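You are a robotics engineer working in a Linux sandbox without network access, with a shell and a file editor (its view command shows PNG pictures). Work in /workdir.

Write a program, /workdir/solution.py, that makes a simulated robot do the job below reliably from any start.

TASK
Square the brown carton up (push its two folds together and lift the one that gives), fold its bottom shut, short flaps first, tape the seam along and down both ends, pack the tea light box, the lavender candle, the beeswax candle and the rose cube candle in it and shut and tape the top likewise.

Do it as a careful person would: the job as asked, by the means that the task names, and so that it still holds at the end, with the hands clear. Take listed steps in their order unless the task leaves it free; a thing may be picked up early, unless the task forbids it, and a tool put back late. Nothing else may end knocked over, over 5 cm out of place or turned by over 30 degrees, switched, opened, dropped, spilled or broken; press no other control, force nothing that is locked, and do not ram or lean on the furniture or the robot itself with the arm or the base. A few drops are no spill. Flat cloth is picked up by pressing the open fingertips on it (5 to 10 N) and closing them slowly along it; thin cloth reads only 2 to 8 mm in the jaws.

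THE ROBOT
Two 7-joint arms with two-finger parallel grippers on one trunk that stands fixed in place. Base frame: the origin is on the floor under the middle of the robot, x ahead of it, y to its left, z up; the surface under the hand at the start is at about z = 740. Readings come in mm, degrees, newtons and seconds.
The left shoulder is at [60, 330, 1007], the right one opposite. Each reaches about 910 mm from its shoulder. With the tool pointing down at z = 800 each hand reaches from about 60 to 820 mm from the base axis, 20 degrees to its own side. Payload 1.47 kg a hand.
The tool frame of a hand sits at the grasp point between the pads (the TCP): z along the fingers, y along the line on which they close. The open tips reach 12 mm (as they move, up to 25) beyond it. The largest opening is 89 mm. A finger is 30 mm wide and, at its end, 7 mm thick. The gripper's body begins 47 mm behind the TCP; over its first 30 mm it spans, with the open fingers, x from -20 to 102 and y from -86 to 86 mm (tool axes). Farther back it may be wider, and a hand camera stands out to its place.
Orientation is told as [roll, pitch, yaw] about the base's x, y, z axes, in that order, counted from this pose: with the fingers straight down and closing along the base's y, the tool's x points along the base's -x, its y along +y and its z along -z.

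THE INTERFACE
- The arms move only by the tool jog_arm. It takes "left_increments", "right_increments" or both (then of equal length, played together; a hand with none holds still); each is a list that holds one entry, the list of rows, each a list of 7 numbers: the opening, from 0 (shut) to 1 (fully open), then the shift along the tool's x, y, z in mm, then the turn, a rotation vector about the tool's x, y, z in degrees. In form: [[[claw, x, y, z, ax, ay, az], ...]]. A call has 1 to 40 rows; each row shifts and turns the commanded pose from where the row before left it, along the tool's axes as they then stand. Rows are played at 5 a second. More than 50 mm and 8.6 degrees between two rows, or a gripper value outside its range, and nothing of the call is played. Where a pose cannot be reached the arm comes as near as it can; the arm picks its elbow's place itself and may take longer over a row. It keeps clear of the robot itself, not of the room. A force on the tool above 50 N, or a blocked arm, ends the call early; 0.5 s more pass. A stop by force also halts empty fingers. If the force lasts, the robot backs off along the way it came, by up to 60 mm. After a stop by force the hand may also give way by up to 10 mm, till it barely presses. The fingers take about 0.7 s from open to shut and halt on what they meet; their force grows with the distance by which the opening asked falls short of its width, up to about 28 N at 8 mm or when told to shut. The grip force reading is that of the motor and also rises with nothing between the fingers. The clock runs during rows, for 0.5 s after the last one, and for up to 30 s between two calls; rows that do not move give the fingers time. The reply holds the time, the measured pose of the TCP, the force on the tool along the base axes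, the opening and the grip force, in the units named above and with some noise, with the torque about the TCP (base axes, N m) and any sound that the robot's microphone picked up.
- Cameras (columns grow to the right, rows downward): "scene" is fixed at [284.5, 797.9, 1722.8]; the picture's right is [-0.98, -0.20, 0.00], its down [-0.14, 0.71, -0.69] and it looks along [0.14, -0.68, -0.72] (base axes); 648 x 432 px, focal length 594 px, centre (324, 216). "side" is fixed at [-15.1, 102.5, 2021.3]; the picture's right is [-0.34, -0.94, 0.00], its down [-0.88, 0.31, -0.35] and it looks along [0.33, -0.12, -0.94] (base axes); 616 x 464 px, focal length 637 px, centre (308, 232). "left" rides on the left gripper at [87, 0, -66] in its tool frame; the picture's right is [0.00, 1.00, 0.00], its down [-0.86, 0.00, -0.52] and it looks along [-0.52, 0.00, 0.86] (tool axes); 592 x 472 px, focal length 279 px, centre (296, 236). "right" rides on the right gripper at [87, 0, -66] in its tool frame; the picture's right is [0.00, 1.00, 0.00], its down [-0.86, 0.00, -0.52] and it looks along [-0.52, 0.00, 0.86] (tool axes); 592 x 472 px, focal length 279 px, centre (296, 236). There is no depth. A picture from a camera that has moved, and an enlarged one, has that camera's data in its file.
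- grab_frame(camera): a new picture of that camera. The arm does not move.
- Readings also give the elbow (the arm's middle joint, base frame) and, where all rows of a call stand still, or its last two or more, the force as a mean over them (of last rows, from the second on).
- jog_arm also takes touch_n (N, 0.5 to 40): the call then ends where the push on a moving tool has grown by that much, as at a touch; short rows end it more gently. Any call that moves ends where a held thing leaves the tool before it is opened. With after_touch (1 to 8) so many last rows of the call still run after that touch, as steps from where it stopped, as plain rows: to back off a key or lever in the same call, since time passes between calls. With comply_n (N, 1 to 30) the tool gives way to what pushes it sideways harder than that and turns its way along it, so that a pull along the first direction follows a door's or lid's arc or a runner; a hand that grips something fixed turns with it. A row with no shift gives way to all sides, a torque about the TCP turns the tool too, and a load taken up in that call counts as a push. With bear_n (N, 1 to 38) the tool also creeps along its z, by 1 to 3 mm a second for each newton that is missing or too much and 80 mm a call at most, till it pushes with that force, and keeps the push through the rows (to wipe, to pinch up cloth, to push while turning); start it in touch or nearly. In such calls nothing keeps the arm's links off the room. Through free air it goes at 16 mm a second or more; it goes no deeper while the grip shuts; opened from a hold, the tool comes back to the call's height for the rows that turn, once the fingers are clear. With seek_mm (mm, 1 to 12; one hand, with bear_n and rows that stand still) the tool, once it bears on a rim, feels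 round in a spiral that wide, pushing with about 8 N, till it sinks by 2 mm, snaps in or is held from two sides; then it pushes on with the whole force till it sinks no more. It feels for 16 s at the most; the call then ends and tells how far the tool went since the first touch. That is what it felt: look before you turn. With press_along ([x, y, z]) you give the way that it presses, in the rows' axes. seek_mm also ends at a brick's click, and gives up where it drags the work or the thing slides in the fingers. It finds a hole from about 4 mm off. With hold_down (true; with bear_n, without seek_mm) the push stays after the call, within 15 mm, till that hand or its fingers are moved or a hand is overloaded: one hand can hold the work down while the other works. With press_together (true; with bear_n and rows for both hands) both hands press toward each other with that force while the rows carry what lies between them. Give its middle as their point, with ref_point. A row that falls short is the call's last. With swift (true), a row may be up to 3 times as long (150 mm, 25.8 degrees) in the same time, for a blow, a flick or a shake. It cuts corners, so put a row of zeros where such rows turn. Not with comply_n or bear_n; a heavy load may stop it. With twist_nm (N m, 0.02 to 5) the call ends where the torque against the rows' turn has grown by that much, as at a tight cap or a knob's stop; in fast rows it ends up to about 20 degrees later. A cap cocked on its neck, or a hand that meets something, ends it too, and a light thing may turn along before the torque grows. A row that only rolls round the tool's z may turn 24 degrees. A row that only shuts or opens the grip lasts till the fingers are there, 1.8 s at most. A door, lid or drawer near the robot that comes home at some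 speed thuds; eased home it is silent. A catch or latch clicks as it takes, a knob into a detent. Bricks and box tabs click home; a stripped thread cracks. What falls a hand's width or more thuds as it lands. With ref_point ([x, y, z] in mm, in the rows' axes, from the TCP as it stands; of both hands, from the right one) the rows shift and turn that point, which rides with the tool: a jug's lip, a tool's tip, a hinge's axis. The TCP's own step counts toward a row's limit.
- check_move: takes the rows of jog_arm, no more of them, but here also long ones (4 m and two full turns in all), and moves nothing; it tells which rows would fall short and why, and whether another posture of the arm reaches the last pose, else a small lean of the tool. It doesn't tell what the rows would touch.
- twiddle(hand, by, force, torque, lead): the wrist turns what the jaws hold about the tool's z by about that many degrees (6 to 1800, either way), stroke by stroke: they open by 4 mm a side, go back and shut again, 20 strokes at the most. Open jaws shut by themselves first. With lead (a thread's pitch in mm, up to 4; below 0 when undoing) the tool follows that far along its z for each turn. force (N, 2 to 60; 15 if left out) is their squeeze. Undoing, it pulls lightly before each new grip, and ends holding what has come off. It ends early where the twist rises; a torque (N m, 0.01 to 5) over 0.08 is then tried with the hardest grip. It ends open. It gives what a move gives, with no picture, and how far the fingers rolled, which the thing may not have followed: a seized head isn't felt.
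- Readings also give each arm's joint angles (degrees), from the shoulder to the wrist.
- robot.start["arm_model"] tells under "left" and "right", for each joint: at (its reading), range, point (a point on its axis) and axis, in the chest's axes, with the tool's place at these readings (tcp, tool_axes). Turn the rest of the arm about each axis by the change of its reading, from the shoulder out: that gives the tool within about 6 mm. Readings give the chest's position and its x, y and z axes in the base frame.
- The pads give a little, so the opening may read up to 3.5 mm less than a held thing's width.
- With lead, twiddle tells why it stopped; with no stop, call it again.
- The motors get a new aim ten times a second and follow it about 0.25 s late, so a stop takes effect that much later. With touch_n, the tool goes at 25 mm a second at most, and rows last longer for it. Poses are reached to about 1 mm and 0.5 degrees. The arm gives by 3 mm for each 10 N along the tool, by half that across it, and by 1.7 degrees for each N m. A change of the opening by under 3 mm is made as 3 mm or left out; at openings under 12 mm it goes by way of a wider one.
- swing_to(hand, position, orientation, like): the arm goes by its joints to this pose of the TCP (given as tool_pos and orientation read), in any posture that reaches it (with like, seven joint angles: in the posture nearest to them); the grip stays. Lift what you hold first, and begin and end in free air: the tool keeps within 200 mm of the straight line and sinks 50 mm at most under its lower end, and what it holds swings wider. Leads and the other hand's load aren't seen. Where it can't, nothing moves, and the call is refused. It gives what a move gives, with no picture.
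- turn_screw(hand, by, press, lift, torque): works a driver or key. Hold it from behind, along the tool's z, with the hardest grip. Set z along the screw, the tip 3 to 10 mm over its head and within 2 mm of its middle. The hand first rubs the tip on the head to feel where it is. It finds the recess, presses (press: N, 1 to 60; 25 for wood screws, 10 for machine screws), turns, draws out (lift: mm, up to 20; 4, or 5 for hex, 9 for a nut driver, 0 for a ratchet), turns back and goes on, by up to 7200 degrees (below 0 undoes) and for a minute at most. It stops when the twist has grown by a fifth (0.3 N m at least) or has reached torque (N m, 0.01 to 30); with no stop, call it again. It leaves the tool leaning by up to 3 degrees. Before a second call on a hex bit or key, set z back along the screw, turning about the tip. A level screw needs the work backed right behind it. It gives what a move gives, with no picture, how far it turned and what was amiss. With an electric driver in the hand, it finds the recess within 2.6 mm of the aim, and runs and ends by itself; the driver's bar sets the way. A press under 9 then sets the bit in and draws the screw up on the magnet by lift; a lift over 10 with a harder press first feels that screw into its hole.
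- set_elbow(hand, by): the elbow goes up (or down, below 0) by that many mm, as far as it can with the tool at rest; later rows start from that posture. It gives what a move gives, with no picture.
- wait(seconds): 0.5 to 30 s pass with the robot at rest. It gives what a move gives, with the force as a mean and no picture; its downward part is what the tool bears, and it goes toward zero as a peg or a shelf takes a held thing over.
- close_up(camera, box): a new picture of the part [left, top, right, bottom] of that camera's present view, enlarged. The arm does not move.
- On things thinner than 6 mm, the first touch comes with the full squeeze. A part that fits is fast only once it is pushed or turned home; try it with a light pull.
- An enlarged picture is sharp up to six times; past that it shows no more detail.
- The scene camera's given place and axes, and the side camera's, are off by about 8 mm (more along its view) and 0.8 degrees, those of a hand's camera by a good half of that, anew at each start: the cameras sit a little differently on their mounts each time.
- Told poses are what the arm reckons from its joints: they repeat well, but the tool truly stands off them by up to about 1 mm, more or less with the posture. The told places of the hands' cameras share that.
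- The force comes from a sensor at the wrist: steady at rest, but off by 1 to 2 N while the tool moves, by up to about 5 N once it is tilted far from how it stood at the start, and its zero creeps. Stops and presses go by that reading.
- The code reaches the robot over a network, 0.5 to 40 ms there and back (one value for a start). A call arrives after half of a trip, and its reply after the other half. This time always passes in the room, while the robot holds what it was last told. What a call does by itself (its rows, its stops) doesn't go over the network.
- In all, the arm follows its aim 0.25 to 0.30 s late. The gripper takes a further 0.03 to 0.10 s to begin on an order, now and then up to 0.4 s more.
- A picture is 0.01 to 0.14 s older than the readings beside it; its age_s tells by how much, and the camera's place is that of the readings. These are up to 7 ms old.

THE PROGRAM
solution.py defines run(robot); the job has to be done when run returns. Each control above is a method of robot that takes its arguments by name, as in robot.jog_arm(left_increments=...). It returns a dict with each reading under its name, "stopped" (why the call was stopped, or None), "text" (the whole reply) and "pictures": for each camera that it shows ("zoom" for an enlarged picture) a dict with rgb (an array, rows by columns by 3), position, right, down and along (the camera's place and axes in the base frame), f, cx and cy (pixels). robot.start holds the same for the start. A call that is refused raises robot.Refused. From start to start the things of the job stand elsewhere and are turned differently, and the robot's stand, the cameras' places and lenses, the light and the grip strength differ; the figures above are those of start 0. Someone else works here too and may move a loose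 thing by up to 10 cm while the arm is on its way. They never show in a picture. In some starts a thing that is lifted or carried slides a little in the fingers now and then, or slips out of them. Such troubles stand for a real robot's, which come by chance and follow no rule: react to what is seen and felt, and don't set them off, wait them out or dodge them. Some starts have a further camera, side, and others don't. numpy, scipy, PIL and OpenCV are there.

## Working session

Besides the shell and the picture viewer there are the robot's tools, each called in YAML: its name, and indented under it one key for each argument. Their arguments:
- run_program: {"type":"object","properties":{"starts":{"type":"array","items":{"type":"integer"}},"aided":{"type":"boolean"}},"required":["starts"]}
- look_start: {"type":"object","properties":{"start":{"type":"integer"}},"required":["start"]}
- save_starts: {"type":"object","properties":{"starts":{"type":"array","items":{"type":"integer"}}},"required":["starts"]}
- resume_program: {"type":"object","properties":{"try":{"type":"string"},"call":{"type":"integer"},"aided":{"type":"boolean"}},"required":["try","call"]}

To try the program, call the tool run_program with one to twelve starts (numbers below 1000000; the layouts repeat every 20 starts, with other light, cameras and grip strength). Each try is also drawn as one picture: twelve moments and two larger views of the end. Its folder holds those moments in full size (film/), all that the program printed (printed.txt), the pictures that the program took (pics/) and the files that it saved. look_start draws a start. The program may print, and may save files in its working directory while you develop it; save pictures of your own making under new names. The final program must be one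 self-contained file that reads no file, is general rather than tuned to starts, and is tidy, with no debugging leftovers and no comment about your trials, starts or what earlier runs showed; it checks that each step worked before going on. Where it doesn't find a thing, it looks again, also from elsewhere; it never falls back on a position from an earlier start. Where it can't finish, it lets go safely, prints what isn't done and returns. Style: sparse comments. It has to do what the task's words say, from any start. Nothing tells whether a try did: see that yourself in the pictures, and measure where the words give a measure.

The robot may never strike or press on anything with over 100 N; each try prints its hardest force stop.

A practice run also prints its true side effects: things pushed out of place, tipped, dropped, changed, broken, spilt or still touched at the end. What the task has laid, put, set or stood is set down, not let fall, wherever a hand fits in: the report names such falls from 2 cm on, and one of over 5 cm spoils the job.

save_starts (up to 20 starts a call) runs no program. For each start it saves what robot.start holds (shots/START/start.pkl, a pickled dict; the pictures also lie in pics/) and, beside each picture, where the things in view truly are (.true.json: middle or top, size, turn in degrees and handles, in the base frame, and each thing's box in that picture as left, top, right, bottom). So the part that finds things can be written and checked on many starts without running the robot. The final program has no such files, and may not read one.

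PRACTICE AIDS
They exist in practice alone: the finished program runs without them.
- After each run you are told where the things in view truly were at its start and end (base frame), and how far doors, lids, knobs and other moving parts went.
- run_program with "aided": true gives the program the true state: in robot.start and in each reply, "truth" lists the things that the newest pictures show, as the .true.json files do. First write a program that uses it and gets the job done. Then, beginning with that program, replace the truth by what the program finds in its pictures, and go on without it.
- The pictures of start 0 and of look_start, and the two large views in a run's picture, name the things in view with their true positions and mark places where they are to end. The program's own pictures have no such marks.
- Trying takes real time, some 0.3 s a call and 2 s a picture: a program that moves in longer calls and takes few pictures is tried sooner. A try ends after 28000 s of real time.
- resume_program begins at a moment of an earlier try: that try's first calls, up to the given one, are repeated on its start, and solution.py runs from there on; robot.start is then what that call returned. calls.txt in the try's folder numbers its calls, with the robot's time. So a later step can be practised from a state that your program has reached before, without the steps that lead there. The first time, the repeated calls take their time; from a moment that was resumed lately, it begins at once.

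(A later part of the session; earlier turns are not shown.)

run_program:
  starts: [0,1,2,3,4,5,6,7,8,9]
  aided: true

```text
start 0: the program ran to its end; ended at 36 s after 19 calls; force stops 0; side effects: none; picture: runs/051_start0/film.png
truly, at the start (base frame, mm): brown carton middle [312.0, -43.0, 742.0], turned -71.0 degrees; tea light box middle [384.0, 156.0, 758.0], turned 3.0 degrees; brown carton inside top [270.0, -57.0, 808.0], turned -71.0 degrees; lavender candle middle [266.0, 120.0, 760.0], turned -69.0 degrees; beeswax candle middle [494.0, 144.0, 757.0], turned -33.0 degrees; rose cube candle middle [551.0, 45.0, 758.0], turned -173.0 degrees; brown carton back top flap middle [434.0, -137.0, 750.0], turned to 0.0 degrees (shut 90.0, open 0.0); brown carton back wall middle [355.0, -165.0, 750.0], turned to 178.0 degrees (shut 90.0, open 0.0); red tape gun middle [429.0, -337.0, 769.0], turned 9.0 degrees; brown carton back bottom flap middle [276.0, -193.0, 750.0], turned to 0.0 degrees (shut 90.0, open 0.0); brown carton front top flap middle [391.0, -15.0, 742.0], turned to 0.0 degrees (shut 90.0, open 0.0); brown carton left top flap middle [378.0, 12.0, 748.0], turned to 0.0 degrees (shut 90.0, open 0.0); brown carton left wall middle [302.0, -14.0, 748.0], turned to 2.0 degrees (shut 90.0, open 0.0); brown carton front bottom flap middle [233.0, -70.0, 742.0], turned to 0.0 degrees (shut 90.0, open 0.0); brown carton left bottom flap middle [227.0, -41.0, 748.0], turned to 0.0 degrees (shut 90.0, open 0.0); carton leaflet middle [772.0, -50.0, 873.0], turned -90.0 degrees
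truly, at the end (base frame, mm): brown carton middle [312.0, -43.0, 742.0], turned -71.0 degrees; tea light box middle [384.0, 156.0, 758.0], turned 3.0 degrees; brown carton inside top [270.0, -57.0, 808.0], turned -71.0 degrees; lavender candle middle [266.0, 120.0, 760.0], turned -69.0 degrees; beeswax candle middle [494.0, 144.0, 757.0], turned -33.0 degrees; rose cube candle middle [551.0, 45.0, 758.0], turned -173.0 degrees; red tape gun middle [429.0, -337.0, 769.0], turned 9.0 degrees; brown carton right top flap middle [441.0, -167.0, 744.0], turned to -0.0 degrees (shut 90.0, open 0.0); brown carton right wall middle [365.0, -194.0, 744.0], turned to 2.0 degrees (shut 90.0, open 0.0); brown wax sponge middle [468.0, -511.0, 747.0], turned 0.0 degrees; brown carton back top flap middle [434.0, -137.0, 750.0], turned to 0.0 degrees (shut 90.0, open 0.0); brown carton back wall middle [355.0, -165.0, 750.0], turned to 178.0 degrees (shut 90.0, open 0.0); brown carton right bottom flap middle [290.0, -220.0, 744.0], turned to -0.0 degrees (shut 90.0, open 0.0); room door lever middle [813.0, 462.0, 1021.0], turned to -0.0 degrees (shut 0.0, open 40.0); brown carton back bottom flap middle [276.0, -193.0, 750.0], turned to 0.0 degrees (shut 90.0, open 0.0); yellow wax sponge middle [310.0, -511.0, 747.0], turned 0.0 degrees
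truly, parts that move: brown carton back top flap turns from 90 (shut) to 0 (open) degrees: 0 at the start, 0 to 0 on the way, 0 at the end; brown carton back wall turns from 90 (shut) to 0 (open) degrees: 178 at the start, 178 to 178 on the way, 178 at the end; brown carton back bottom flap turns from 90 (shut) to 0 (open) degrees: 0 at the start, 0 to 0 on the way, 0 at the end; brown carton front top flap turns from 90 (shut) to 0 (open) degrees: 0 at the start, 0 to 0 on the way, 0 at the end; brown carton left top flap turns from 90 (shut) to 0 (open) degrees: 0 at the start, 0 to 0 on the way, 0 at the end; brown carton left wall turns from 90 (shut) to 0 (open) degrees: 2 at the start, 2 to 2 on the way, 2 at the end; brown carton front bottom flap turns from 90 (shut) to 0 (open) degrees: 0 at the start, 0 to 0 on the way, 0 at the end; brown carton left bottom flap turns from 90 (shut) to 0 (open) degrees: 0 at the start, 0 to 0 on the way, 0 at the end

start 1: the program ran to its end; ended at 44 s after 30 calls; force stops 0; side effects: none; picture: runs/051_start1/film.png
truly, at the start (base frame, mm): brown carton middle [350.0, -181.0, 742.0], turned -72.0 degrees; tea light box middle [424.0, 60.0, 758.0], turned 86.0 degrees; brown carton inside top [308.0, -195.0, 808.0], turned -72.0 degrees; lavender candle middle [321.0, 57.0, 760.0], turned 32.0 degrees; beeswax candle middle [540.0, 35.0, 757.0], turned -78.0 degrees; rose cube candle middle [517.0, -103.0, 758.0], turned -168.0 degrees; brown carton back wall middle [391.0, -304.0, 750.0], turned to 178.0 degrees (shut 90.0, open 0.0); brown carton back top flap middle [471.0, -277.0, 750.0], turned to 0.0 degrees (shut 90.0, open 0.0); brown carton right wall middle [401.0, -333.0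, 744.0], turned to 2.0 degrees (shut 90.0, open 0.0); brown carton back bottom flap middle [312.0, -330.0, 750.0], turned to 0.0 degrees (shut 90.0, open 0.0); brown carton right bottom flap middle [325.0, -358.0, 744.0], turned to -0.0 degrees (shut 90.0, open 0.0); red tape gun middle [425.0, -461.0, 769.0], turned 2.0 degrees; brown carton left wall middle [341.0, -152.0, 748.0], turned to 2.0 degrees (shut 90.0, open 0.0); brown carton front top flap middle [430.0, -154.0, 742.0], turned to 0.0 degrees (shut 90.0, open 0.0); brown carton left top flap middle [416.0, -127.0, 748.0], turned to 0.0 degrees (shut 90.0, open 0.0); brown carton front bottom flap middle [271.0, -207.0, 742.0], turned to 0.0 degrees (shut 90.0, open 0.0)
truly, at the end (base frame, mm): tea light box middle [424.0, 60.0, 758.0], turned 86.0 degrees; brown carton inside top [308.0, -195.0, 808.0], turned -72.0 degrees; lavender candle middle [321.0, 57.0, 760.0], turned 32.0 degrees; beeswax candle middle [540.0, 35.0, 757.0], turned -78.0 degrees; rose cube candle middle [517.0, -103.0, 758.0], turned -168.0 degrees; carton leaflet middle [733.0, -282.0, 873.0], turned -90.0 degrees; brown carton back top flap middle [471.0, -277.0, 750.0], turned to 0.0 degrees (shut 90.0, open 0.0); brown carton back wall middle [391.0, -304.0, 750.0], turned to 178.0 degrees (shut 90.0, open 0.0); brown carton right wall middle [401.0, -333.0, 744.0], turned to 2.0 degrees (shut 90.0, open 0.0); red tape gun middle [425.0, -461.0, 769.0], turned 2.0 degrees; brown carton front top flap middle [430.0, -154.0, 742.0], turned to 0.0 degrees (shut 90.0, open 0.0); brown carton left top flap middle [416.0, -127.0, 748.0], turned to 0.0 degrees (shut 90.0, open 0.0); brown carton back bottom flap middle [312.0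, -330.0, 750.0], turned to 0.0 degrees (shut 90.0, open 0.0); brown carton right bottom flap middle [325.0, -358.0, 744.0], turned to -0.0 degrees (shut 90.0, open 0.0); brown carton left wall middle [341.0, -152.0, 748.0], turned to 2.0 degrees (shut 90.0, open 0.0); brown carton front bottom flap middle [271.0, -207.0, 742.0], turned to 0.0 degrees (shut 90.0, open 0.0)
truly, parts that move: brown carton back wall turns from 90 (shut) to 0 (open) degrees: 178 at the start, 178 to 178 on the way, 178 at the end; brown carton back top flap turns from 90 (shut) to 0 (open) degrees: 0 at the start, 0 to 0 on the way, 0 at the end; brown carton right wall turns from 90 (shut) to 0 (open) degrees: 2 at the start, 2 to 2 on the way, 2 at the end; brown carton back bottom flap turns from 90 (shut) to 0 (open) degrees: 0 at the start, 0 to 0 on the way, 0 at the end; brown carton right bottom flap turns from 90 (shut) to 0 (open) degrees: -0 at the start, -0 to -0 on the way, -0 at the end; brown carton left wall turns from 90 (shut) to 0 (open) degrees: 2 at the start, 2 to 2 on the way, 2 at the end; brown carton front top flap turns from 90 (shut) to 0 (open) degrees: 0 at the start, 0 to 0 on the way, 0 at the end; brown carton left top flap turns from 90 (shut) to 0 (open) degrees: 0 at the start, 0 to 0 on the way, 0 at the end
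CRASH

start 2: the program ran to its end; ended at 46 s after 30 calls; force stops 0; side effects: none; picture: runs/051_start2/film.png
truly, at the start (base frame, mm): brown carton middle [465.0, -122.0, 742.0], turned -75.0 degrees; tea light box middle [551.0, 100.0, 758.0], turned 15.0 degrees; brown carton inside top [422.0, -134.0, 808.0], turned -75.0 degrees; lavender candle middle [387.0, 97.0, 760.0], turned -112.0 degrees; beeswax candle middle [655.0, -40.0, 757.0], turned 179.0 degrees; rose cube candle middle [705.0, 53.0, 758.0], turned -119.0 degrees; brown carton back bottom flap middle [418.0, -270.0, 750.0], turned to 0.0 degrees (shut 90.0, open 0.0); brown carton back wall middle [499.0, -248.0, 750.0], turned to 178.0 degrees (shut 90.0, open 0.0); brown carton front bottom flap middle [384.0, -144.0, 742.0], turned to 0.0 degrees (shut 90.0, open 0.0); brown carton left bottom flap middle [380.0, -114.0, 748.0], turned to 0.0 degrees (shut 90.0, open 0.0); brown carton left wall middle [458.0, -93.0, 748.0], turned to 2.0 degrees (shut 90.0, open 0.0); brown carton back top flap middle [580.0, -226.0, 750.0], turned to 0.0 degrees (shut 90.0, open 0.0); brown carton front top flap middle [546.0, -100.0, 742.0], turned to 0.0 degrees (shut 90.0, open 0.0); brown carton left top flap middle [535.0, -72.0, 748.0], turned to 0.0 degrees (shut 90.0, open 0.0); red tape gun middle [532.0, -406.0, 769.0], turned 0.0 degrees
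truly, at the end (base frame, mm): brown carton middle [465.0, -122.0, 742.0], turned -75.0 degrees; tea light box middle [551.0, 100.0, 758.0], turned 15.0 degrees; brown carton inside top [422.0, -134.0, 808.0], turned -75.0 degrees; lavender candle middle [387.0, 97.0, 760.0], turned -112.0 degrees; beeswax candle middle [655.0, -40.0, 757.0], turned 179.0 degrees; rose cube candle middle [705.0, 53.0, 758.0], turned -119.0 degrees; brown carton back wall middle [499.0, -248.0, 750.0], turned to 178.0 degrees (shut 90.0, open 0.0); red tape gun middle [532.0, -406.0, 769.0], turned 0.0 degrees; brown carton back top flap middle [580.0, -226.0, 750.0], turned to 0.0 degrees (shut 90.0, open 0.0); brown carton back bottom flap middle [418.0, -270.0, 750.0], turned to 0.0 degrees (shut 90.0, open 0.0); brown carton left top flap middle [535.0, -72.0, 748.0], turned to 0.0 degrees (shut 90.0, open 0.0); brown carton front top flap middle [546.0, -100.0, 742.0], turned to 0.0 degrees (shut 90.0, open 0.0); brown carton left wall middle [458.0, -93.0, 748.0], turned to 2.0 degrees (shut 90.0, open 0.0); brown carton front bottom flap middle [384.0, -144.0, 742.0], turned to 0.0 degrees (shut 90.0, open 0.0); brown carton left bottom flap middle [380.0, -114.0, 748.0], turned to 0.0 degrees (shut 90.0, open 0.0); brown wax sponge middle [568.0, -561.0, 747.0], turned 0.0 degrees
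truly, parts that move: brown carton back bottom flap turns from 90 (shut) to 0 (open) degrees: 0 at the start, 0 to 0 on the way, 0 at the end; brown carton back wall turns from 90 (shut) to 0 (open) degrees: 178 at the start, 178 to 178 on the way, 178 at the end; brown carton front bottom flap turns from 90 (shut) to 0 (open) degrees: 0 at the start, 0 to 0 on the way, 0 at the end; brown carton left bottom flap turns from 90 (shut) to 0 (open) degrees: 0 at the start, 0 to 0 on the way, 0 at the end; brown carton left wall turns from 90 (shut) to 0 (open) degrees: 2 at the start, 2 to 2 on the way, 2 at the end; brown carton back top flap turns from 90 (shut) to 0 (open) degrees: 0 at the start, 0 to 0 on the way, 0 at the end; brown carton front top flap turns from 90 (shut) to 0 (open) degrees: 0 at the start, 0 to 0 on the way, 0 at the end; brown carton left top flap turns from 90 (shut) to 0 (open) degrees: 0 at the start, 0 to 0 on the way, 0 at the end
CRASH

start 3: the program ran to its end; ended at 36 s after 19 calls; force stops 0; side effects: none; picture: runs/051_start3/film.png
truly, at the start (base frame, mm): brown carton middle [444.0, -131.0, 742.0], turned -125.0 degrees; tea light box middle [454.0, 71.0, 758.0], turned -90.0 degrees; brown carton inside top [408.0, -105.0, 808.0], turned -125.0 degrees; lavender candle middle [244.0, 84.0, 760.0], turned -95.0 degrees; beeswax candle middle [578.0, 112.0, 757.0], turned 141.0 degrees; rose cube candle middle [561.0, 22.0, 758.0], turned 129.0 degrees; brown carton left wall middle [461.0, -107.0, 748.0], turned to 2.0 degrees (shut 90.0, open 0.0); brown carton back wall middle [368.0, -237.0, 750.0], turned to 178.0 degrees (shut 90.0, open 0.0); brown carton left top flap middle [526.0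, -153.0, 748.0], turned to 0.0 degrees (shut 90.0, open 0.0); brown carton front top flap middle [512.0, -180.0, 742.0], turned to 0.0 degrees (shut 90.0, open 0.0); brown carton left bottom flap middle [396.0, -60.0, 748.0], turned to 0.0 degrees (shut 90.0, open 0.0); brown carton front bottom flap middle [376.0, -83.0, 742.0], turned to 0.0 degrees (shut 90.0, open 0.0); brown carton back top flap middle [437.0, -286.0, 750.0], turned to 0.0 degrees (shut 90.0, open 0.0); brown carton back bottom flap middle [300.0, -188.0, 750.0], turned to 0.0 degrees (shut 90.0, open 0.0); brown carton right wall middle [351.0, -262.0, 744.0], turned to 2.0 degrees (shut 90.0, open 0.0); brown carton right top flap middle [416.0, -308.0, 744.0], turned to -0.0 degrees (shut 90.0, open 0.0)
truly, at the end (base frame, mm): brown carton middle [444.0, -131.0, 742.0], turned -125.0 degrees; tea light box middle [454.0, 71.0, 758.0], turned -90.0 degrees; brown carton inside top [408.0, -105.0, 808.0], turned -125.0 degrees; lavender candle middle [244.0, 84.0, 760.0], turned -95.0 degrees; beeswax candle middle [578.0, 112.0, 757.0], turned 141.0 degrees; rose cube candle middle [561.0, 22.0, 758.0], turned 129.0 degrees; red tape gun middle [447.0, -393.0, 769.0], turned -1.0 degrees; brown carton back top flap middle [437.0, -286.0, 750.0], turned to 0.0 degrees (shut 90.0, open 0.0); brown carton right top flap middle [416.0, -308.0, 744.0], turned to -0.0 degrees (shut 90.0, open 0.0); brown carton back wall middle [368.0, -237.0, 750.0], turned to 178.0 degrees (shut 90.0, open 0.0); brown carton right wall middle [351.0, -262.0, 744.0], turned to 2.0 degrees (shut 90.0, open 0.0); brown carton front top flap middle [512.0, -180.0, 742.0], turned to 0.0 degrees (shut 90.0, open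 0.0); brown carton left top flap middle [526.0, -153.0, 748.0], turned to 0.0 degrees (shut 90.0, open 0.0); brown carton back bottom flap middle [300.0, -188.0, 750.0], turned to 0.0 degrees (shut 90.0, open 0.0); brown carton right bottom flap middle [286.0, -215.0, 744.0], turned to -0.0 degrees (shut 90.0, open 0.0); brown carton left wall middle [461.0, -107.0, 748.0], turned to 2.0 degrees (shut 90.0, open 0.0)
truly, parts that move: brown carton left wall turns from 90 (shut) to 0 (open) degrees: 2 at the start, 2 to 2 on the way, 2 at the end; brown carton back wall turns from 90 (shut) to 0 (open) degrees: 178 at the start, 178 to 178 on the way, 178 at the end; brown carton left top flap turns from 90 (shut) to 0 (open) degrees: 0 at the start, 0 to 0 on the way, 0 at the end; brown carton front top flap turns from 90 (shut) to 0 (open) degrees: 0 at the start, 0 to 0 on the way, 0 at the end; brown carton left bottom flap turns from 90 (shut) to 0 (open) degrees: 0 at the start, 0 to 0 on the way, 0 at the end; brown carton front bottom flap turns from 90 (shut) to 0 (open) degrees: 0 at the start, 0 to 0 on the way, 0 at the end; brown carton back top flap turns from 90 (shut) to 0 (open) degrees: 0 at the start, 0 to 0 on the way, 0 at the end; brown carton back bottom flap turns from 90 (shut) to 0 (open) degrees: 0 at the start, 0 to 0 on the way, 0 at the end

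start 4: the program ran to its end; ended at 36 s after 19 calls; force stops 0; side effects: none; picture: runs/051_start4/film.png
truly, at the start (base frame, mm): brown carton middle [482.0, -59.0, 742.0], turned -95.0 degrees; tea light box middle [532.0, 170.0, 758.0], turned 4.0 degrees; brown carton inside top [437.0, -55.0, 808.0], turned -95.0 degrees; lavender candle middle [429.0, 107.0, 760.0], turned -58.0 degrees; beeswax candle middle [690.0, 51.0, 757.0], turned 45.0 degrees; rose cube candle middle [627.0, 178.0, 758.0], turned -107.0 degrees; brown carton back wall middle [471.0, -188.0, 750.0], turned to 178.0 degrees (shut 90.0, open 0.0); brown carton back bottom flap middle [387.0, -181.0, 750.0], turned to 0.0 degrees (shut 90.0, open 0.0); brown carton front bottom flap middle [398.0, -52.0, 742.0], turned to 0.0 degrees (shut 90.0, open 0.0); brown carton left wall middle [484.0, -29.0, 748.0], turned to 2.0 degrees (shut 90.0, open 0.0); brown carton left bottom flap middle [404.0, -22.0, 748.0], turned to 0.0 degrees (shut 90.0, open 0.0); brown carton back top flap middle [555.0, -195.0, 750.0], turned to 0.0 degrees (shut 90.0, open 0.0); brown carton front top flap middle [565.0, -66.0, 742.0], turned to 0.0 degrees (shut 90.0, open 0.0); brown carton left top flap middle [564.0, -35.0, 748.0], turned to 0.0 degrees (shut 90.0, open 0.0); red tape gun middle [557.0, -381.0, 769.0], turned -5.0 degrees
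truly, at the end (base frame, mm): brown carton middle [482.0, -59.0, 742.0], turned -95.0 degrees; tea light box middle [532.0, 170.0, 758.0], turned 4.0 degrees; brown carton inside top [437.0, -55.0, 808.0], turned -95.0 degrees; lavender candle middle [429.0, 107.0, 760.0], turned -58.0 degrees; beeswax candle middle [690.0, 51.0, 757.0], turned 45.0 degrees; rose cube candle middle [627.0, 178.0, 758.0], turned -107.0 degrees; red tape gun middle [557.0, -381.0, 769.0], turned -5.0 degrees; brown carton right wall middle [469.0, -218.0, 744.0], turned to 2.0 degrees (shut 90.0, open 0.0); brown carton back wall middle [471.0, -188.0, 750.0], turned to 178.0 degrees (shut 90.0, open 0.0); brown carton right top flap middle [548.0, -225.0, 744.0], turned to -0.0 degrees (shut 90.0, open 0.0); brown carton back top flap middle [555.0, -195.0, 750.0], turned to 0.0 degrees (shut 90.0, open 0.0); brown carton back bottom flap middle [387.0, -181.0, 750.0], turned to 0.0 degrees (shut 90.0, open 0.0); yellow wax sponge middle [460.0, -511.0, 747.0], turned 0.0 degrees; brown wax sponge middle [618.0, -511.0, 747.0], turned 0.0 degrees; wax cream layer middle [460.0, -591.0, 745.0], turned 0.0 degrees; brown carton front top flap middle [565.0, -66.0, 742.0], turned to 0.0 degrees (shut 90.0, open 0.0)
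truly, parts that move: brown carton back wall turns from 90 (shut) to 0 (open) degrees: 178 at the start, 178 to 178 on the way, 178 at the end; brown carton back bottom flap turns from 90 (shut) to 0 (open) degrees: 0 at the start, 0 to 0 on the way, 0 at the end; brown carton front bottom flap turns from 90 (shut) to 0 (open) degrees: 0 at the start, 0 to 0 on the way, 0 at the end; brown carton left wall turns from 90 (shut) to 0 (open) degrees: 2 at the start, 2 to 2 on the way, 2 at the end; brown carton left bottom flap turns from 90 (shut) to 0 (open) degrees: 0 at the start, 0 to 0 on the way, 0 at the end; brown carton back top flap turns from 90 (shut) to 0 (open) degrees: 0 at the start, 0 to 0 on the way, 0 at the end; brown carton front top flap turns from 90 (shut) to 0 (open) degrees: 0 at the start, 0 to 0 on the way, 0 at the end; brown carton left top flap turns from 90 (shut) to 0 (open) degrees: 0 at the start, 0 to 0 on the way, 0 at the end

start 5: the program ran to its end; ended at 44 s after 30 calls; force stops 0; side effects: none; picture: runs/051_start5/film.png
truly, at the start (base frame, mm): brown carton middle [517.0, -190.0, 742.0], turned -94.0 degrees; tea light box middle [487.0, -12.0, 758.0], turned -153.0 degrees; brown carton inside top [472.0, -187.0, 808.0], turned -94.0 degrees; lavender candle middle [374.0, 1.0, 760.0], turned 62.0 degrees; beeswax candle middle [594.0, -8.0, 757.0], turned -69.0 degrees; rose cube candle middle [702.0, -23.0, 758.0], turned 12.0 degrees; brown carton back bottom flap middle [424.0, -313.0, 750.0], turned to 0.0 degrees (shut 90.0, open 0.0); brown carton front bottom flap middle [433.0, -184.0, 742.0], turned to 0.0 degrees (shut 90.0, open 0.0); brown carton left bottom flap middle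 [439.0, -154.0, 748.0], turned to 0.0 degrees (shut 90.0, open 0.0); brown carton back wall middle [508.0, -319.0, 750.0], turned to 178.0 degrees (shut 90.0, open 0.0); brown carton right wall middle [506.0, -349.0, 744.0], turned to 2.0 degrees (shut 90.0, open 0.0); brown carton left wall middle [519.0, -160.0, 748.0], turned to 2.0 degrees (shut 90.0, open 0.0); brown carton back top flap middle [591.0, -325.0, 750.0], turned to 0.0 degrees (shut 90.0, open 0.0); brown carton right top flap middle [585.0, -355.0, 744.0], turned to -0.0 degrees (shut 90.0, open 0.0); brown carton front top flap middle [600.0, -195.0, 742.0], turned to 0.0 degrees (shut 90.0, open 0.0); brown carton left top flap middle [598.0, -165.0, 748.0], turned to 0.0 degrees (shut 90.0, open 0.0)
truly, at the end (base frame, mm): brown carton middle [517.0, -190.0, 742.0], turned -94.0 degrees; tea light box middle [487.0, -12.0, 758.0], turned -153.0 degrees; brown carton inside top [472.0, -187.0, 808.0], turned -94.0 degrees; lavender candle middle [374.0, 1.0, 760.0], turned 62.0 degrees; beeswax candle middle [594.0, -8.0, 757.0], turned -69.0 degrees; rose cube candle middle [702.0, -23.0, 758.0], turned 12.0 degrees; brown carton back wall middle [508.0, -319.0, 750.0], turned to 178.0 degrees (shut 90.0, open 0.0); brown carton back top flap middle [591.0, -325.0, 750.0], turned to 0.0 degrees (shut 90.0, open 0.0); brown carton right wall middle [506.0, -349.0, 744.0], turned to 2.0 degrees (shut 90.0, open 0.0); brown carton back bottom flap middle [424.0, -313.0, 750.0], turned to 0.0 degrees (shut 90.0, open 0.0); brown carton right top flap middle [585.0, -355.0, 744.0], turned to -0.0 degrees (shut 90.0, open 0.0); brown carton left wall middle [519.0, -160.0, 748.0], turned to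 2.0 degrees (shut 90.0, open 0.0); brown carton front top flap middle [600.0, -195.0, 742.0], turned to 0.0 degrees (shut 90.0, open 0.0); brown carton left top flap middle [598.0, -165.0, 748.0], turned to 0.0 degrees (shut 90.0, open 0.0); brown carton front bottom flap middle [433.0, -184.0, 742.0], turned to 0.0 degrees (shut 90.0, open 0.0); brown carton left bottom flap middle [439.0, -154.0, 748.0], turned to 0.0 degrees (shut 90.0, open 0.0)
truly, parts that move: brown carton back bottom flap turns from 90 (shut) to 0 (open) degrees: 0 at the start, 0 to 0 on the way, 0 at the end; brown carton front bottom flap turns from 90 (shut) to 0 (open) degrees: 0 at the start, 0 to 0 on the way, 0 at the end; brown carton left bottom flap turns from 90 (shut) to 0 (open) degrees: 0 at the start, 0 to 0 on the way, 0 at the end; brown carton back wall turns from 90 (shut) to 0 (open) degrees: 178 at the start, 178 to 178 on the way, 178 at the end; brown carton right wall turns from 90 (shut) to 0 (open) degrees: 2 at the start, 2 to 2 on the way, 2 at the end; brown carton left wall turns from 90 (shut) to 0 (open) degrees: 2 at the start, 2 to 2 on the way, 2 at the end; brown carton back top flap turns from 90 (shut) to 0 (open) degrees: 0 at the start, 0 to 0 on the way, 0 at the end; brown carton right top flap turns from 90 (shut) to 0 (open) degrees: -0 at the start, -0 to -0 on the way, -0 at the end
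CRASH

start 6: the program ran to its end; ended at 45 s after 30 calls; force stops 0; side effects: none; picture: runs/051_start6/film.png
truly, at the start (base frame, mm): brown carton middle [330.0, -114.0, 742.0], turned -85.0 degrees; tea light box middle [443.0, 47.0, 758.0], turned -167.0 degrees; brown carton inside top [285.0, -118.0, 808.0], turned -85.0 degrees; lavender candle middle [270.0, 39.0, 760.0], turned 175.0 degrees; beeswax candle middle [555.0, 98.0, 757.0], turned 172.0 degrees; rose cube candle middle [506.0, -78.0, 758.0], turned 165.0 degrees; brown carton left top flap middle [407.0, -78.0, 748.0], turned to 0.0 degrees (shut 90.0, open 0.0); brown carton back top flap middle [424.0, -237.0, 750.0], turned to 0.0 degrees (shut 90.0, open 0.0); brown carton back wall middle [340.0, -243.0, 750.0], turned to 178.0 degrees (shut 90.0, open 0.0); brown carton right top flap middle [422.0, -267.0, 744.0], turned to -0.0 degrees (shut 90.0, open 0.0); brown carton front top flap middle [413.0, -107.0, 742.0], turned to 0.0 degrees (shut 90.0, open 0.0); brown carton right wall middle [342.0, -274.0, 744.0], turned to 2.0 degrees (shut 90.0, open 0.0); brown carton left wall middle [327.0, -84.0, 748.0], turned to 2.0 degrees (shut 90.0, open 0.0); brown carton back bottom flap middle [256.0, -250.0, 750.0], turned to 0.0 degrees (shut 90.0, open 0.0); brown carton right bottom flap middle [263.0, -280.0, 744.0], turned to -0.0 degrees (shut 90.0, open 0.0); brown carton front bottom flap middle [246.0, -121.0, 742.0], turned to 0.0 degrees (shut 90.0, open 0.0)
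truly, at the end (base frame, mm): tea light box middle [443.0, 47.0, 758.0], turned -167.0 degrees; brown carton inside top [285.0, -118.0, 808.0], turned -85.0 degrees; lavender candle middle [270.0, 39.0, 760.0], turned 175.0 degrees; beeswax candle middle [555.0, 98.0, 757.0], turned 172.0 degrees; rose cube candle middle [506.0, -78.0, 758.0], turned 165.0 degrees; carton leaflet middle [739.0, -225.0, 873.0], turned -90.0 degrees; brown carton back top flap middle [424.0, -237.0, 750.0], turned to 0.0 degrees (shut 90.0, open 0.0); brown carton right top flap middle [422.0, -267.0, 744.0], turned to -0.0 degrees (shut 90.0, open 0.0); red tape gun middle [404.0, -475.0, 769.0], turned 0.0 degrees; brown carton left top flap middle [407.0, -78.0, 748.0], turned to 0.0 degrees (shut 90.0, open 0.0); brown carton back wall middle [340.0, -243.0, 750.0], turned to 178.0 degrees (shut 90.0, open 0.0); brown carton right wall middle [342.0, -274.0, 744.0], turned to 2.0 degrees (shut 90.0, open 0.0); brown carton front top flap middle [413.0, -107.0, 742.0], turned to 0.0 degrees (shut 90.0, open 0.0); brown carton left wall middle [327.0, -84.0, 748.0], turned to 2.0 degrees (shut 90.0, open 0.0); brown carton right bottom flap middle [263.0, -280.0, 744.0], turned to -0.0 degrees (shut 90.0, open 0.0); brown carton back bottom flap middle [256.0, -250.0, 750.0], turned to 0.0 degrees (shut 90.0, open 0.0)
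truly, parts that move: brown carton left top flap turns from 90 (shut) to 0 (open) degrees: 0 at the start, 0 to 0 on the way, 0 at the end; brown carton back top flap turns from 90 (shut) to 0 (open) degrees: 0 at the start, 0 to 0 on the way, 0 at the end; brown carton back wall turns from 90 (shut) to 0 (open) degrees: 178 at the start, 178 to 178 on the way, 178 at the end; brown carton right top flap turns from 90 (shut) to 0 (open) degrees: -0 at the start, -0 to -0 on the way, -0 at the end; brown carton front top flap turns from 90 (shut) to 0 (open) degrees: 0 at the start, 0 to 0 on the way, 0 at the end; brown carton right wall turns from 90 (shut) to 0 (open) degrees: 2 at the start, 2 to 2 on the way, 2 at the end; brown carton left wall turns from 90 (shut) to 0 (open) degrees: 2 at the start, 2 to 2 on the way, 2 at the end; brown carton back bottom flap turns from 90 (shut) to 0 (open) degrees: 0 at the start, 0 to 0 on the way, 0 at the end
CRASH

start 7: the program ran to its end; ended at 45 s after 30 calls; force stops 0; side effects: none; picture: runs/051_start7/film.png
truly, at the start (base frame, mm): brown carton middle [519.0, -118.0, 742.0], turned -94.0 degrees; tea light box middle [626.0, 74.0, 758.0], turned 121.0 degrees; brown carton inside top [475.0, -115.0, 808.0], turned -94.0 degrees; lavender candle middle [454.0, 106.0, 760.0], turned -95.0 degrees; beeswax candle middle [763.0, 72.0, 757.0], turned -5.0 degrees; rose cube candle middle [744.0, -42.0, 758.0], turned -69.0 degrees; brown carton back bottom flap middle [426.0, -241.0, 750.0], turned to 0.0 degrees (shut 90.0, open 0.0); brown carton right bottom flap middle [427.0, -271.0, 744.0], turned to -0.0 degrees (shut 90.0, open 0.0); brown carton back wall middle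 [509.0, -248.0, 750.0], turned to 178.0 degrees (shut 90.0, open 0.0); brown carton front bottom flap middle [436.0, -112.0, 742.0], turned to 0.0 degrees (shut 90.0, open 0.0); brown carton left bottom flap middle [442.0, -82.0, 748.0], turned to 0.0 degrees (shut 90.0, open 0.0); brown carton right wall middle [507.0, -278.0, 744.0], turned to 2.0 degrees (shut 90.0, open 0.0); brown carton left wall middle [522.0, -88.0, 748.0], turned to 2.0 degrees (shut 90.0, open 0.0); brown carton back top flap middle [593.0, -254.0, 750.0], turned to 0.0 degrees (shut 90.0, open 0.0); brown carton right top flap middle [587.0, -284.0, 744.0], turned to -0.0 degrees (shut 90.0, open 0.0); brown carton front top flap middle [603.0, -125.0, 742.0], turned to 0.0 degrees (shut 90.0, open 0.0)
truly, at the end (base frame, mm): brown carton middle [519.0, -118.0, 742.0], turned -94.0 degrees; tea light box middle [626.0, 74.0, 758.0], turned 121.0 degrees; brown carton inside top [475.0, -115.0, 808.0], turned -94.0 degrees; lavender candle middle [454.0, 106.0, 760.0], turned -95.0 degrees; beeswax candle middle [763.0, 72.0, 757.0], turned -5.0 degrees; rose cube candle middle [744.0, -42.0, 758.0], turned -69.0 degrees; brown carton back wall middle [509.0, -248.0, 750.0], turned to 178.0 degrees (shut 90.0, open 0.0); brown carton right wall middle [507.0, -278.0, 744.0], turned to 2.0 degrees (shut 90.0, open 0.0); brown carton back top flap middle [593.0, -254.0, 750.0], turned to 0.0 degrees (shut 90.0, open 0.0); brown carton right top flap middle [587.0, -284.0, 744.0], turned to -0.0 degrees (shut 90.0, open 0.0); brown carton back bottom flap middle [426.0, -241.0, 750.0], turned to 0.0 degrees (shut 90.0, open 0.0); brown carton right bottom flap middle [427.0, -271.0,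 744.0], turned to -0.0 degrees (shut 90.0, open 0.0); brown carton left wall middle [522.0, -88.0, 748.0], turned to 2.0 degrees (shut 90.0, open 0.0); red tape gun middle [587.0, -441.0, 769.0], turned 2.0 degrees; brown carton left top flap middle [601.0, -94.0, 748.0], turned to 0.0 degrees (shut 90.0, open 0.0); brown carton left bottom flap middle [442.0, -82.0, 748.0], turned to 0.0 degrees (shut 90.0, open 0.0)
truly, parts that move: brown carton back bottom flap turns from 90 (shut) to 0 (open) degrees: 0 at the start, 0 to 0 on the way, 0 at the end; brown carton right bottom flap turns from 90 (shut) to 0 (open) degrees: -0 at the start, -0 to -0 on the way, -0 at the end; brown carton back wall turns from 90 (shut) to 0 (open) degrees: 178 at the start, 178 to 178 on the way, 178 at the end; brown carton front bottom flap turns from 90 (shut) to 0 (open) degrees: 0 at the start, 0 to 0 on the way, 0 at the end; brown carton left bottom flap turns from 90 (shut) to 0 (open) degrees: 0 at the start, 0 to 0 on the way, 0 at the end; brown carton right wall turns from 90 (shut) to 0 (open) degrees: 2 at the start, 2 to 2 on the way, 2 at the end; brown carton left wall turns from 90 (shut) to 0 (open) degrees: 2 at the start, 2 to 2 on the way, 2 at the end; brown carton back top flap turns from 90 (shut) to 0 (open) degrees: 0 at the start, 0 to 0 on the way, 0 at the end
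CRASH

start 8: the program ran to its end; ended at 44 s after 30 calls; force stops 0; side effects: none; picture: runs/051_start8/film.png
truly, at the start (base frame, mm): brown carton middle [420.0, -135.0, 742.0], turned -90.0 degrees; tea light box middle [599.0, -99.0, 758.0], turned 16.0 degrees; brown carton inside top [375.0, -135.0, 808.0], turned -90.0 degrees; lavender candle middle [303.0, 41.0, 760.0], turned 29.0 degrees; beeswax candle middle [561.0, 98.0, 757.0], turned 33.0 degrees; rose cube candle middle [458.0, 12.0, 758.0], turned 17.0 degrees; brown carton back top flap middle [504.0, -265.0, 750.0], turned to 0.0 degrees (shut 90.0, open 0.0); brown carton back wall middle [420.0, -265.0, 750.0], turned to 178.0 degrees (shut 90.0, open 0.0); red tape gun middle [454.0, -474.0, 769.0], turned 0.0 degrees; brown carton front top flap middle [504.0, -135.0, 742.0], turned to 0.0 degrees (shut 90.0, open 0.0); carton leaflet middle [789.0, -225.0, 873.0], turned -90.0 degrees; brown carton back bottom flap middle [336.0, -265.0, 750.0], turned to 0.0 degrees (shut 90.0, open 0.0); brown carton left top flap middle [500.0, -105.0, 748.0], turned to 0.0 degrees (shut 90.0, open 0.0); brown carton left wall middle [420.0, -105.0, 748.0], turned to 2.0 degrees (shut 90.0, open 0.0); brown carton front bottom flap middle [336.0, -135.0, 742.0], turned to 0.0 degrees (shut 90.0, open 0.0); brown carton left bottom flap middle [340.0, -105.0, 748.0], turned to 0.0 degrees (shut 90.0, open 0.0)
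truly, at the end (base frame, mm): brown carton middle [420.0, -135.0, 742.0], turned -90.0 degrees; tea light box middle [599.0, -99.0, 758.0], turned 16.0 degrees; brown carton inside top [375.0, -135.0, 808.0], turned -90.0 degrees; lavender candle middle [303.0, 41.0, 760.0], turned 29.0 degrees; beeswax candle middle [561.0, 98.0, 757.0], turned 33.0 degrees; rose cube candle middle [458.0, 12.0, 758.0], turned 17.0 degrees; brown carton back top flap middle [504.0, -265.0, 750.0], turned to 0.0 degrees (shut 90.0, open 0.0); brown carton back wall middle [420.0, -265.0, 750.0], turned to 178.0 degrees (shut 90.0, open 0.0); brown carton left top flap middle [500.0, -105.0, 748.0], turned to 0.0 degrees (shut 90.0, open 0.0); red tape gun middle [454.0, -474.0, 769.0], turned 0.0 degrees; brown carton back bottom flap middle [336.0, -265.0, 750.0], turned to 0.0 degrees (shut 90.0, open 0.0); brown carton front top flap middle [504.0, -135.0, 742.0], turned to 0.0 degrees (shut 90.0, open 0.0); brown carton left wall middle [420.0, -105.0, 748.0], turned to 2.0 degrees (shut 90.0, open 0.0); brown carton front bottom flap middle [336.0, -135.0, 742.0], turned to 0.0 degrees (shut 90.0, open 0.0); carton leaflet middle [789.0, -225.0, 873.0], turned -90.0 degrees; brown carton left bottom flap middle [340.0, -105.0, 748.0], turned to 0.0 degrees (shut 90.0, open 0.0)
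truly, parts that move: brown carton back top flap turns from 90 (shut) to 0 (open) degrees: 0 at the start, 0 to 0 on the way, 0 at the end; brown carton back wall turns from 90 (shut) to 0 (open) degrees: 178 at the start, 178 to 178 on the way, 178 at the end; brown carton front top flap turns from 90 (shut) to 0 (open) degrees: 0 at the start, 0 to 0 on the way, 0 at the end; brown carton back bottom flap turns from 90 (shut) to 0 (open) degrees: 0 at the start, 0 to 0 on the way, 0 at the end; brown carton left top flap turns from 90 (shut) to 0 (open) degrees: 0 at the start, 0 to 0 on the way, 0 at the end; brown carton left wall turns from 90 (shut) to 0 (open) degrees: 2 at the start, 2 to 2 on the way, 2 at the end; brown carton front bottom flap turns from 90 (shut) to 0 (open) degrees: 0 at the start, 0 to 0 on the way, 0 at the end; brown carton left bottom flap turns from 90 (shut) to 0 (open) degrees: 0 at the start, 0 to 0 on the way, 0 at the end
CRASH

start 9: the program ran to its end; ended at 44 s after 30 calls; force stops 0; side effects: none; picture: runs/051_start9/film.png
truly, at the start (base frame, mm): brown carton middle [490.0, -67.0, 742.0], turned -82.0 degrees; tea light box middle [446.0, 109.0, 758.0], turned -87.0 degrees; brown carton inside top [446.0, -73.0, 808.0], turned -82.0 degrees; lavender candle middle [632.0, -34.0, 760.0], turned -123.0 degrees; beeswax candle middle [361.0, 113.0, 757.0], turned -91.0 degrees; rose cube candle middle [675.0, 54.0, 758.0], turned -171.0 degrees; brown carton back top flap middle [592.0, -184.0, 750.0], turned to 0.0 degrees (shut 90.0, open 0.0); brown carton back wall middle [509.0, -196.0, 750.0], turned to 178.0 degrees (shut 90.0, open 0.0); red tape gun middle [479.0, -436.0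, 769.0], turned -6.0 degrees; brown carton back bottom flap middle [426.0, -207.0, 750.0], turned to 0.0 degrees (shut 90.0, open 0.0); brown carton left wall middle [486.0, -37.0, 748.0], turned to 2.0 degrees (shut 90.0, open 0.0); brown carton left bottom flap middle [407.0, -48.0, 748.0], turned to 0.0 degrees (shut 90.0, open 0.0); carton leaflet middle [867.0, -196.0, 873.0], turned -87.0 degrees; brown carton front top flap middle [573.0, -55.0, 742.0], turned to 0.0 degrees (shut 90.0, open 0.0); brown carton left top flap middle [565.0, -26.0, 748.0], turned to 0.0 degrees (shut 90.0, open 0.0); brown carton front bottom flap middle [408.0, -79.0, 742.0], turned to 0.0 degrees (shut 90.0, open 0.0)
truly, at the end (base frame, mm): brown carton middle [490.0, -67.0, 742.0], turned -82.0 degrees; tea light box middle [446.0, 109.0, 758.0], turned -87.0 degrees; brown carton inside top [446.0, -73.0, 808.0], turned -82.0 degrees; lavender candle middle [632.0, -34.0, 760.0], turned -123.0 degrees; beeswax candle middle [361.0, 113.0, 757.0], turned -91.0 degrees; rose cube candle middle [675.0, 54.0, 758.0], turned -171.0 degrees; brown carton left top flap middle [565.0, -26.0, 748.0], turned to 0.0 degrees (shut 90.0, open 0.0); brown carton back wall middle [509.0, -196.0, 750.0], turned to 178.0 degrees (shut 90.0, open 0.0); brown carton left wall middle [486.0, -37.0, 748.0], turned to 2.0 degrees (shut 90.0, open 0.0); red tape gun middle [479.0, -436.0, 769.0], turned -6.0 degrees; brown carton front top flap middle [573.0, -55.0, 742.0], turned to 0.0 degrees (shut 90.0, open 0.0); brown carton back top flap middle [592.0, -184.0, 750.0], turned to 0.0 degrees (shut 90.0, open 0.0); brown carton back bottom flap middle [426.0, -207.0, 750.0], turned to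 0.0 degrees (shut 90.0, open 0.0); brown carton left bottom flap middle [407.0, -48.0, 748.0], turned to 0.0 degrees (shut 90.0, open 0.0); brown carton front bottom flap middle [408.0, -79.0, 742.0], turned to 0.0 degrees (shut 90.0, open 0.0); brown wax sponge middle [568.0, -561.0, 747.0], turned 0.0 degrees
truly, parts that move: brown carton back top flap turns from 90 (shut) to 0 (open) degrees: 0 at the start, 0 to 0 on the way, 0 at the end; brown carton back wall turns from 90 (shut) to 0 (open) degrees: 178 at the start, 178 to 178 on the way, 178 at the end; brown carton back bottom flap turns from 90 (shut) to 0 (open) degrees: 0 at the start, 0 to 0 on the way, 0 at the end; brown carton left wall turns from 90 (shut) to 0 (open) degrees: 2 at the start, 2 to 2 on the way, 2 at the end; brown carton left bottom flap turns from 90 (shut) to 0 (open) degrees: 0 at the start, 0 to 0 on the way, 0 at the end; brown carton front top flap turns from 90 (shut) to 0 (open) degrees: 0 at the start, 0 to 0 on the way, 0 at the end; brown carton left top flap turns from 90 (shut) to 0 (open) degrees: 0 at the start, 0 to 0 on the way, 0 at the end; brown carton front bottom flap turns from 90 (shut) to 0 (open) degrees: 0 at the start, 0 to 0 on the way, 0 at the end
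CRASH
```

```bash
cd /workdir && for n in 0 1 2 3 4 5 6 7 8 9; do echo "== $n $(sed 's/  */ /g;s/\[ /[/g;s/^ *[0-9]* //;s/found //;s/ stale//' runs/051_start$n/log.txt | grep -v '^END' | cut -c1-60 | tr '\n' ';')"; done; tail -1 runs/051_start*/log.txt | grep -o 'real.*' | tr '\n' ' '; ls -l --time-style=full-iso runs/051_start*/film.png | awk '{print $7}' | cut -c1-8 | tr '\n' ' '
```

```text
== 0 mount [1.6 11.3 -7.7 -0.1 0. 0.4] 438;mount [-0.2 3.1 -3.4 -0.4 -0.1 0.4] 461;carton 0.62 err [1.1 -2.8] 0.2;gun 0.65 err [1. 3.6] 0.2;tea 0.84 err [2.9 -4.1] -2.0;rose 0.81 err [1.6 -6.9] 0.0;lavender 0.68 err [-1.4 -3.9] 0.0;beeswax 0.72 err [3.8 -5.4] 0.0;station [460. -60.] box [334.2 -107.2] -71;
== 1 mount [16.2 25.6 -8.8 -0.5 -1.2 2. ] 279;mount [-4.2 3. 1.4 0.1 0.4 -0.1] 646;carton 0.68 err [0.2 2.3] 0.5;gun 0.17 err [118.7 -132.6] 121.0;tea 0.42 err [-0.5 -21.2] -1.5;rose 0.40 err [-1.6 3.1] 0.0;lavender 0.25 err [11.1 -17.4] 0.0;beeswax 0.37 err [11.1 -33.3] 0.0;CRASH Trouble('fell short') [('run', 1754), ('take_stock', 1;
== 2 mount [30.1 84.1 -37.5 -0.9 -3.7 5.2] 349;mount [2.3 2.4 9.7 -0.4 0.3 -0.4] 547;carton 0.57 err [30.2 -168.9] -90.0;gun 0.44 err [249.5 -31.8] 139.5;tea 0.26 err [260.4 -793.6] 57.8;rose 0.26 err [4.7 11.8] 3.0;lavender 0.25 err [-22.7 -82.1] 0.0;beeswax 0.30 err [-2.1 8.4] 0.0;CRASH Trouble('fell short') [('run', 1754), ('take_stock', 1;
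== 3 mount [5.2 9.4 -4. -0.2 -0.5 0.5] 295;mount [-1.5 6.5 7.6 -0.4 -0.1 0.3] 452;carton 0.60 err [-1.3 4.8] -0.5;gun 0.64 err [2.6 2.4] 0.8;tea 0.68 err [1.7 -9.9] -0.8;rose 0.65 err [6.5 -14.6] 9.0;lavender 0.56 err [-6.4 -10.1] 0.0;beeswax 0.65 err [8.6 -11.1] 0.0;station [460. -120.] box [405.4 -179.4] -126;
== 4 mount [-0.7 3.6 -7.1 -0.5 -0.2 0.3] 520;mount [2.4 4.8 8.4 0.1 -0.3 -0.3] 575;carton 0.72 err [-1.2 1.3] 0.2;gun 0.69 err [2.1 -0.4] 0.0;tea 0.83 err [-1.3 -3.1] -0.2;rose 0.83 err [1.1 -2.2] -4.5;lavender 0.79 err [0.6 -2.7] 0.0;beeswax 0.63 err [3.5 -2.9] 0.0;station [490. -120.] box [475.1 -122.4] -95;
== 5 mount [-1.4 2.1 0. 0.4 -0.1 0.5] 498;mount [-3.5 7.6 -2.3 -0.4 0.5 -0.2] 338;carton 0.56 err [-3.6 17. ] 1.2;gun 0.45 err [-0.5 4.8] -8.8;tea 0.85 err [1.8 -3. ] -0.2;rose 0.48 err [-3.6 -2.6] 8.0;lavender 0.49 err [0.5 -3.6] 0.0;beeswax 0.48 err [3.1 -4.6] 0.0;CRASH Trouble('fell short') [('run', 1754), ('take_stock', 1;
== 6 mount [13.8 31. -14. -1. -1.2 1.5] 307;mount [-61.3 198.9 -91.6 0.3 32.8 -55.1] 339;carton 0.29 err [-32.7 -235.3] 80.5;gun 0.17 err [412.2 47.5] -133.5;tea 0.50 err [5.8 -25.1] -2.8;rose 0.45 err [-4. -44.5] 0.0;lavender 0.26 err [5.8 -17.4] 0.0;beeswax 0.36 err [14.6 -23.8] 0.0;CRASH Trouble('fell short') [('run', 1754), ('take_stock', 1;
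== 7 mount [35.8 114.4 -51.9 -0.8 -5.5 9.3] 239;mount [-1.5 13.5 -6.7 -0.6 -0.3 -0. ] 721;carton 0.58 err [-12.6 -31.6] 88.0;gun 0.24 err [253.5 -13.2] 139.5;tea 0.33 err [-10.4 20.8] 0.5;rose 0.28 err [56.6 -169.9] 12.0;lavender 0.18 err [-32.1 54.8] 0.0;beeswax 0.37 err [148.3 -159. ] 0.0;CRASH Trouble('fell short') [('run', 1754), ('take_stock', 1;
== 8 mount [5.5 7.6 -1.3 -0.5 -0.1 -0.4] 329;mount [-3.1 12. -12.2 -0.2 -0. -1. ] 387;carton 0.60 err [3.4 7.6] 0.2;gun 0.50 err [6. 1.1] -0.2;tea 0.74 err [-0.6 -7.8] 0.8;rose 0.79 err [2.6 -6.5] -1.2;lavender 0.52 err [-0.4 -4.5] 0.0;beeswax 0.72 err [4.8 -6. ] 0.0;CRASH Trouble('fell short') [('run', 1754), ('take_stock', 1;
== 9 mount [-0.7 8.1 -4.8 -0.4 0. 0.3] 475;mount [-6.3 12.2 -8.5 -1.5 0.4 -0.1] 466;carton 0.57 err [-4.4 -7.1] -0.2;gun 0.42 err [1.7 14.7] 0.5;tea 0.82 err [1.6 -4.4] -0.8;rose 0.54 err [3. -6.6] -1.5;lavender 0.52 err [-2. -5.5] 0.0;beeswax 0.52 err [0.4 -4.8] 0.0;CRASH Trouble('fell short') [('run', 1754), ('take_stock', 1;
00:00:00 00:00:00 00:00:00 00:00:00 00:00:00 00:00:00 00:00:00 00:00:00 00:00:00 00:00:00 tail: option used in invalid context -- 1
```

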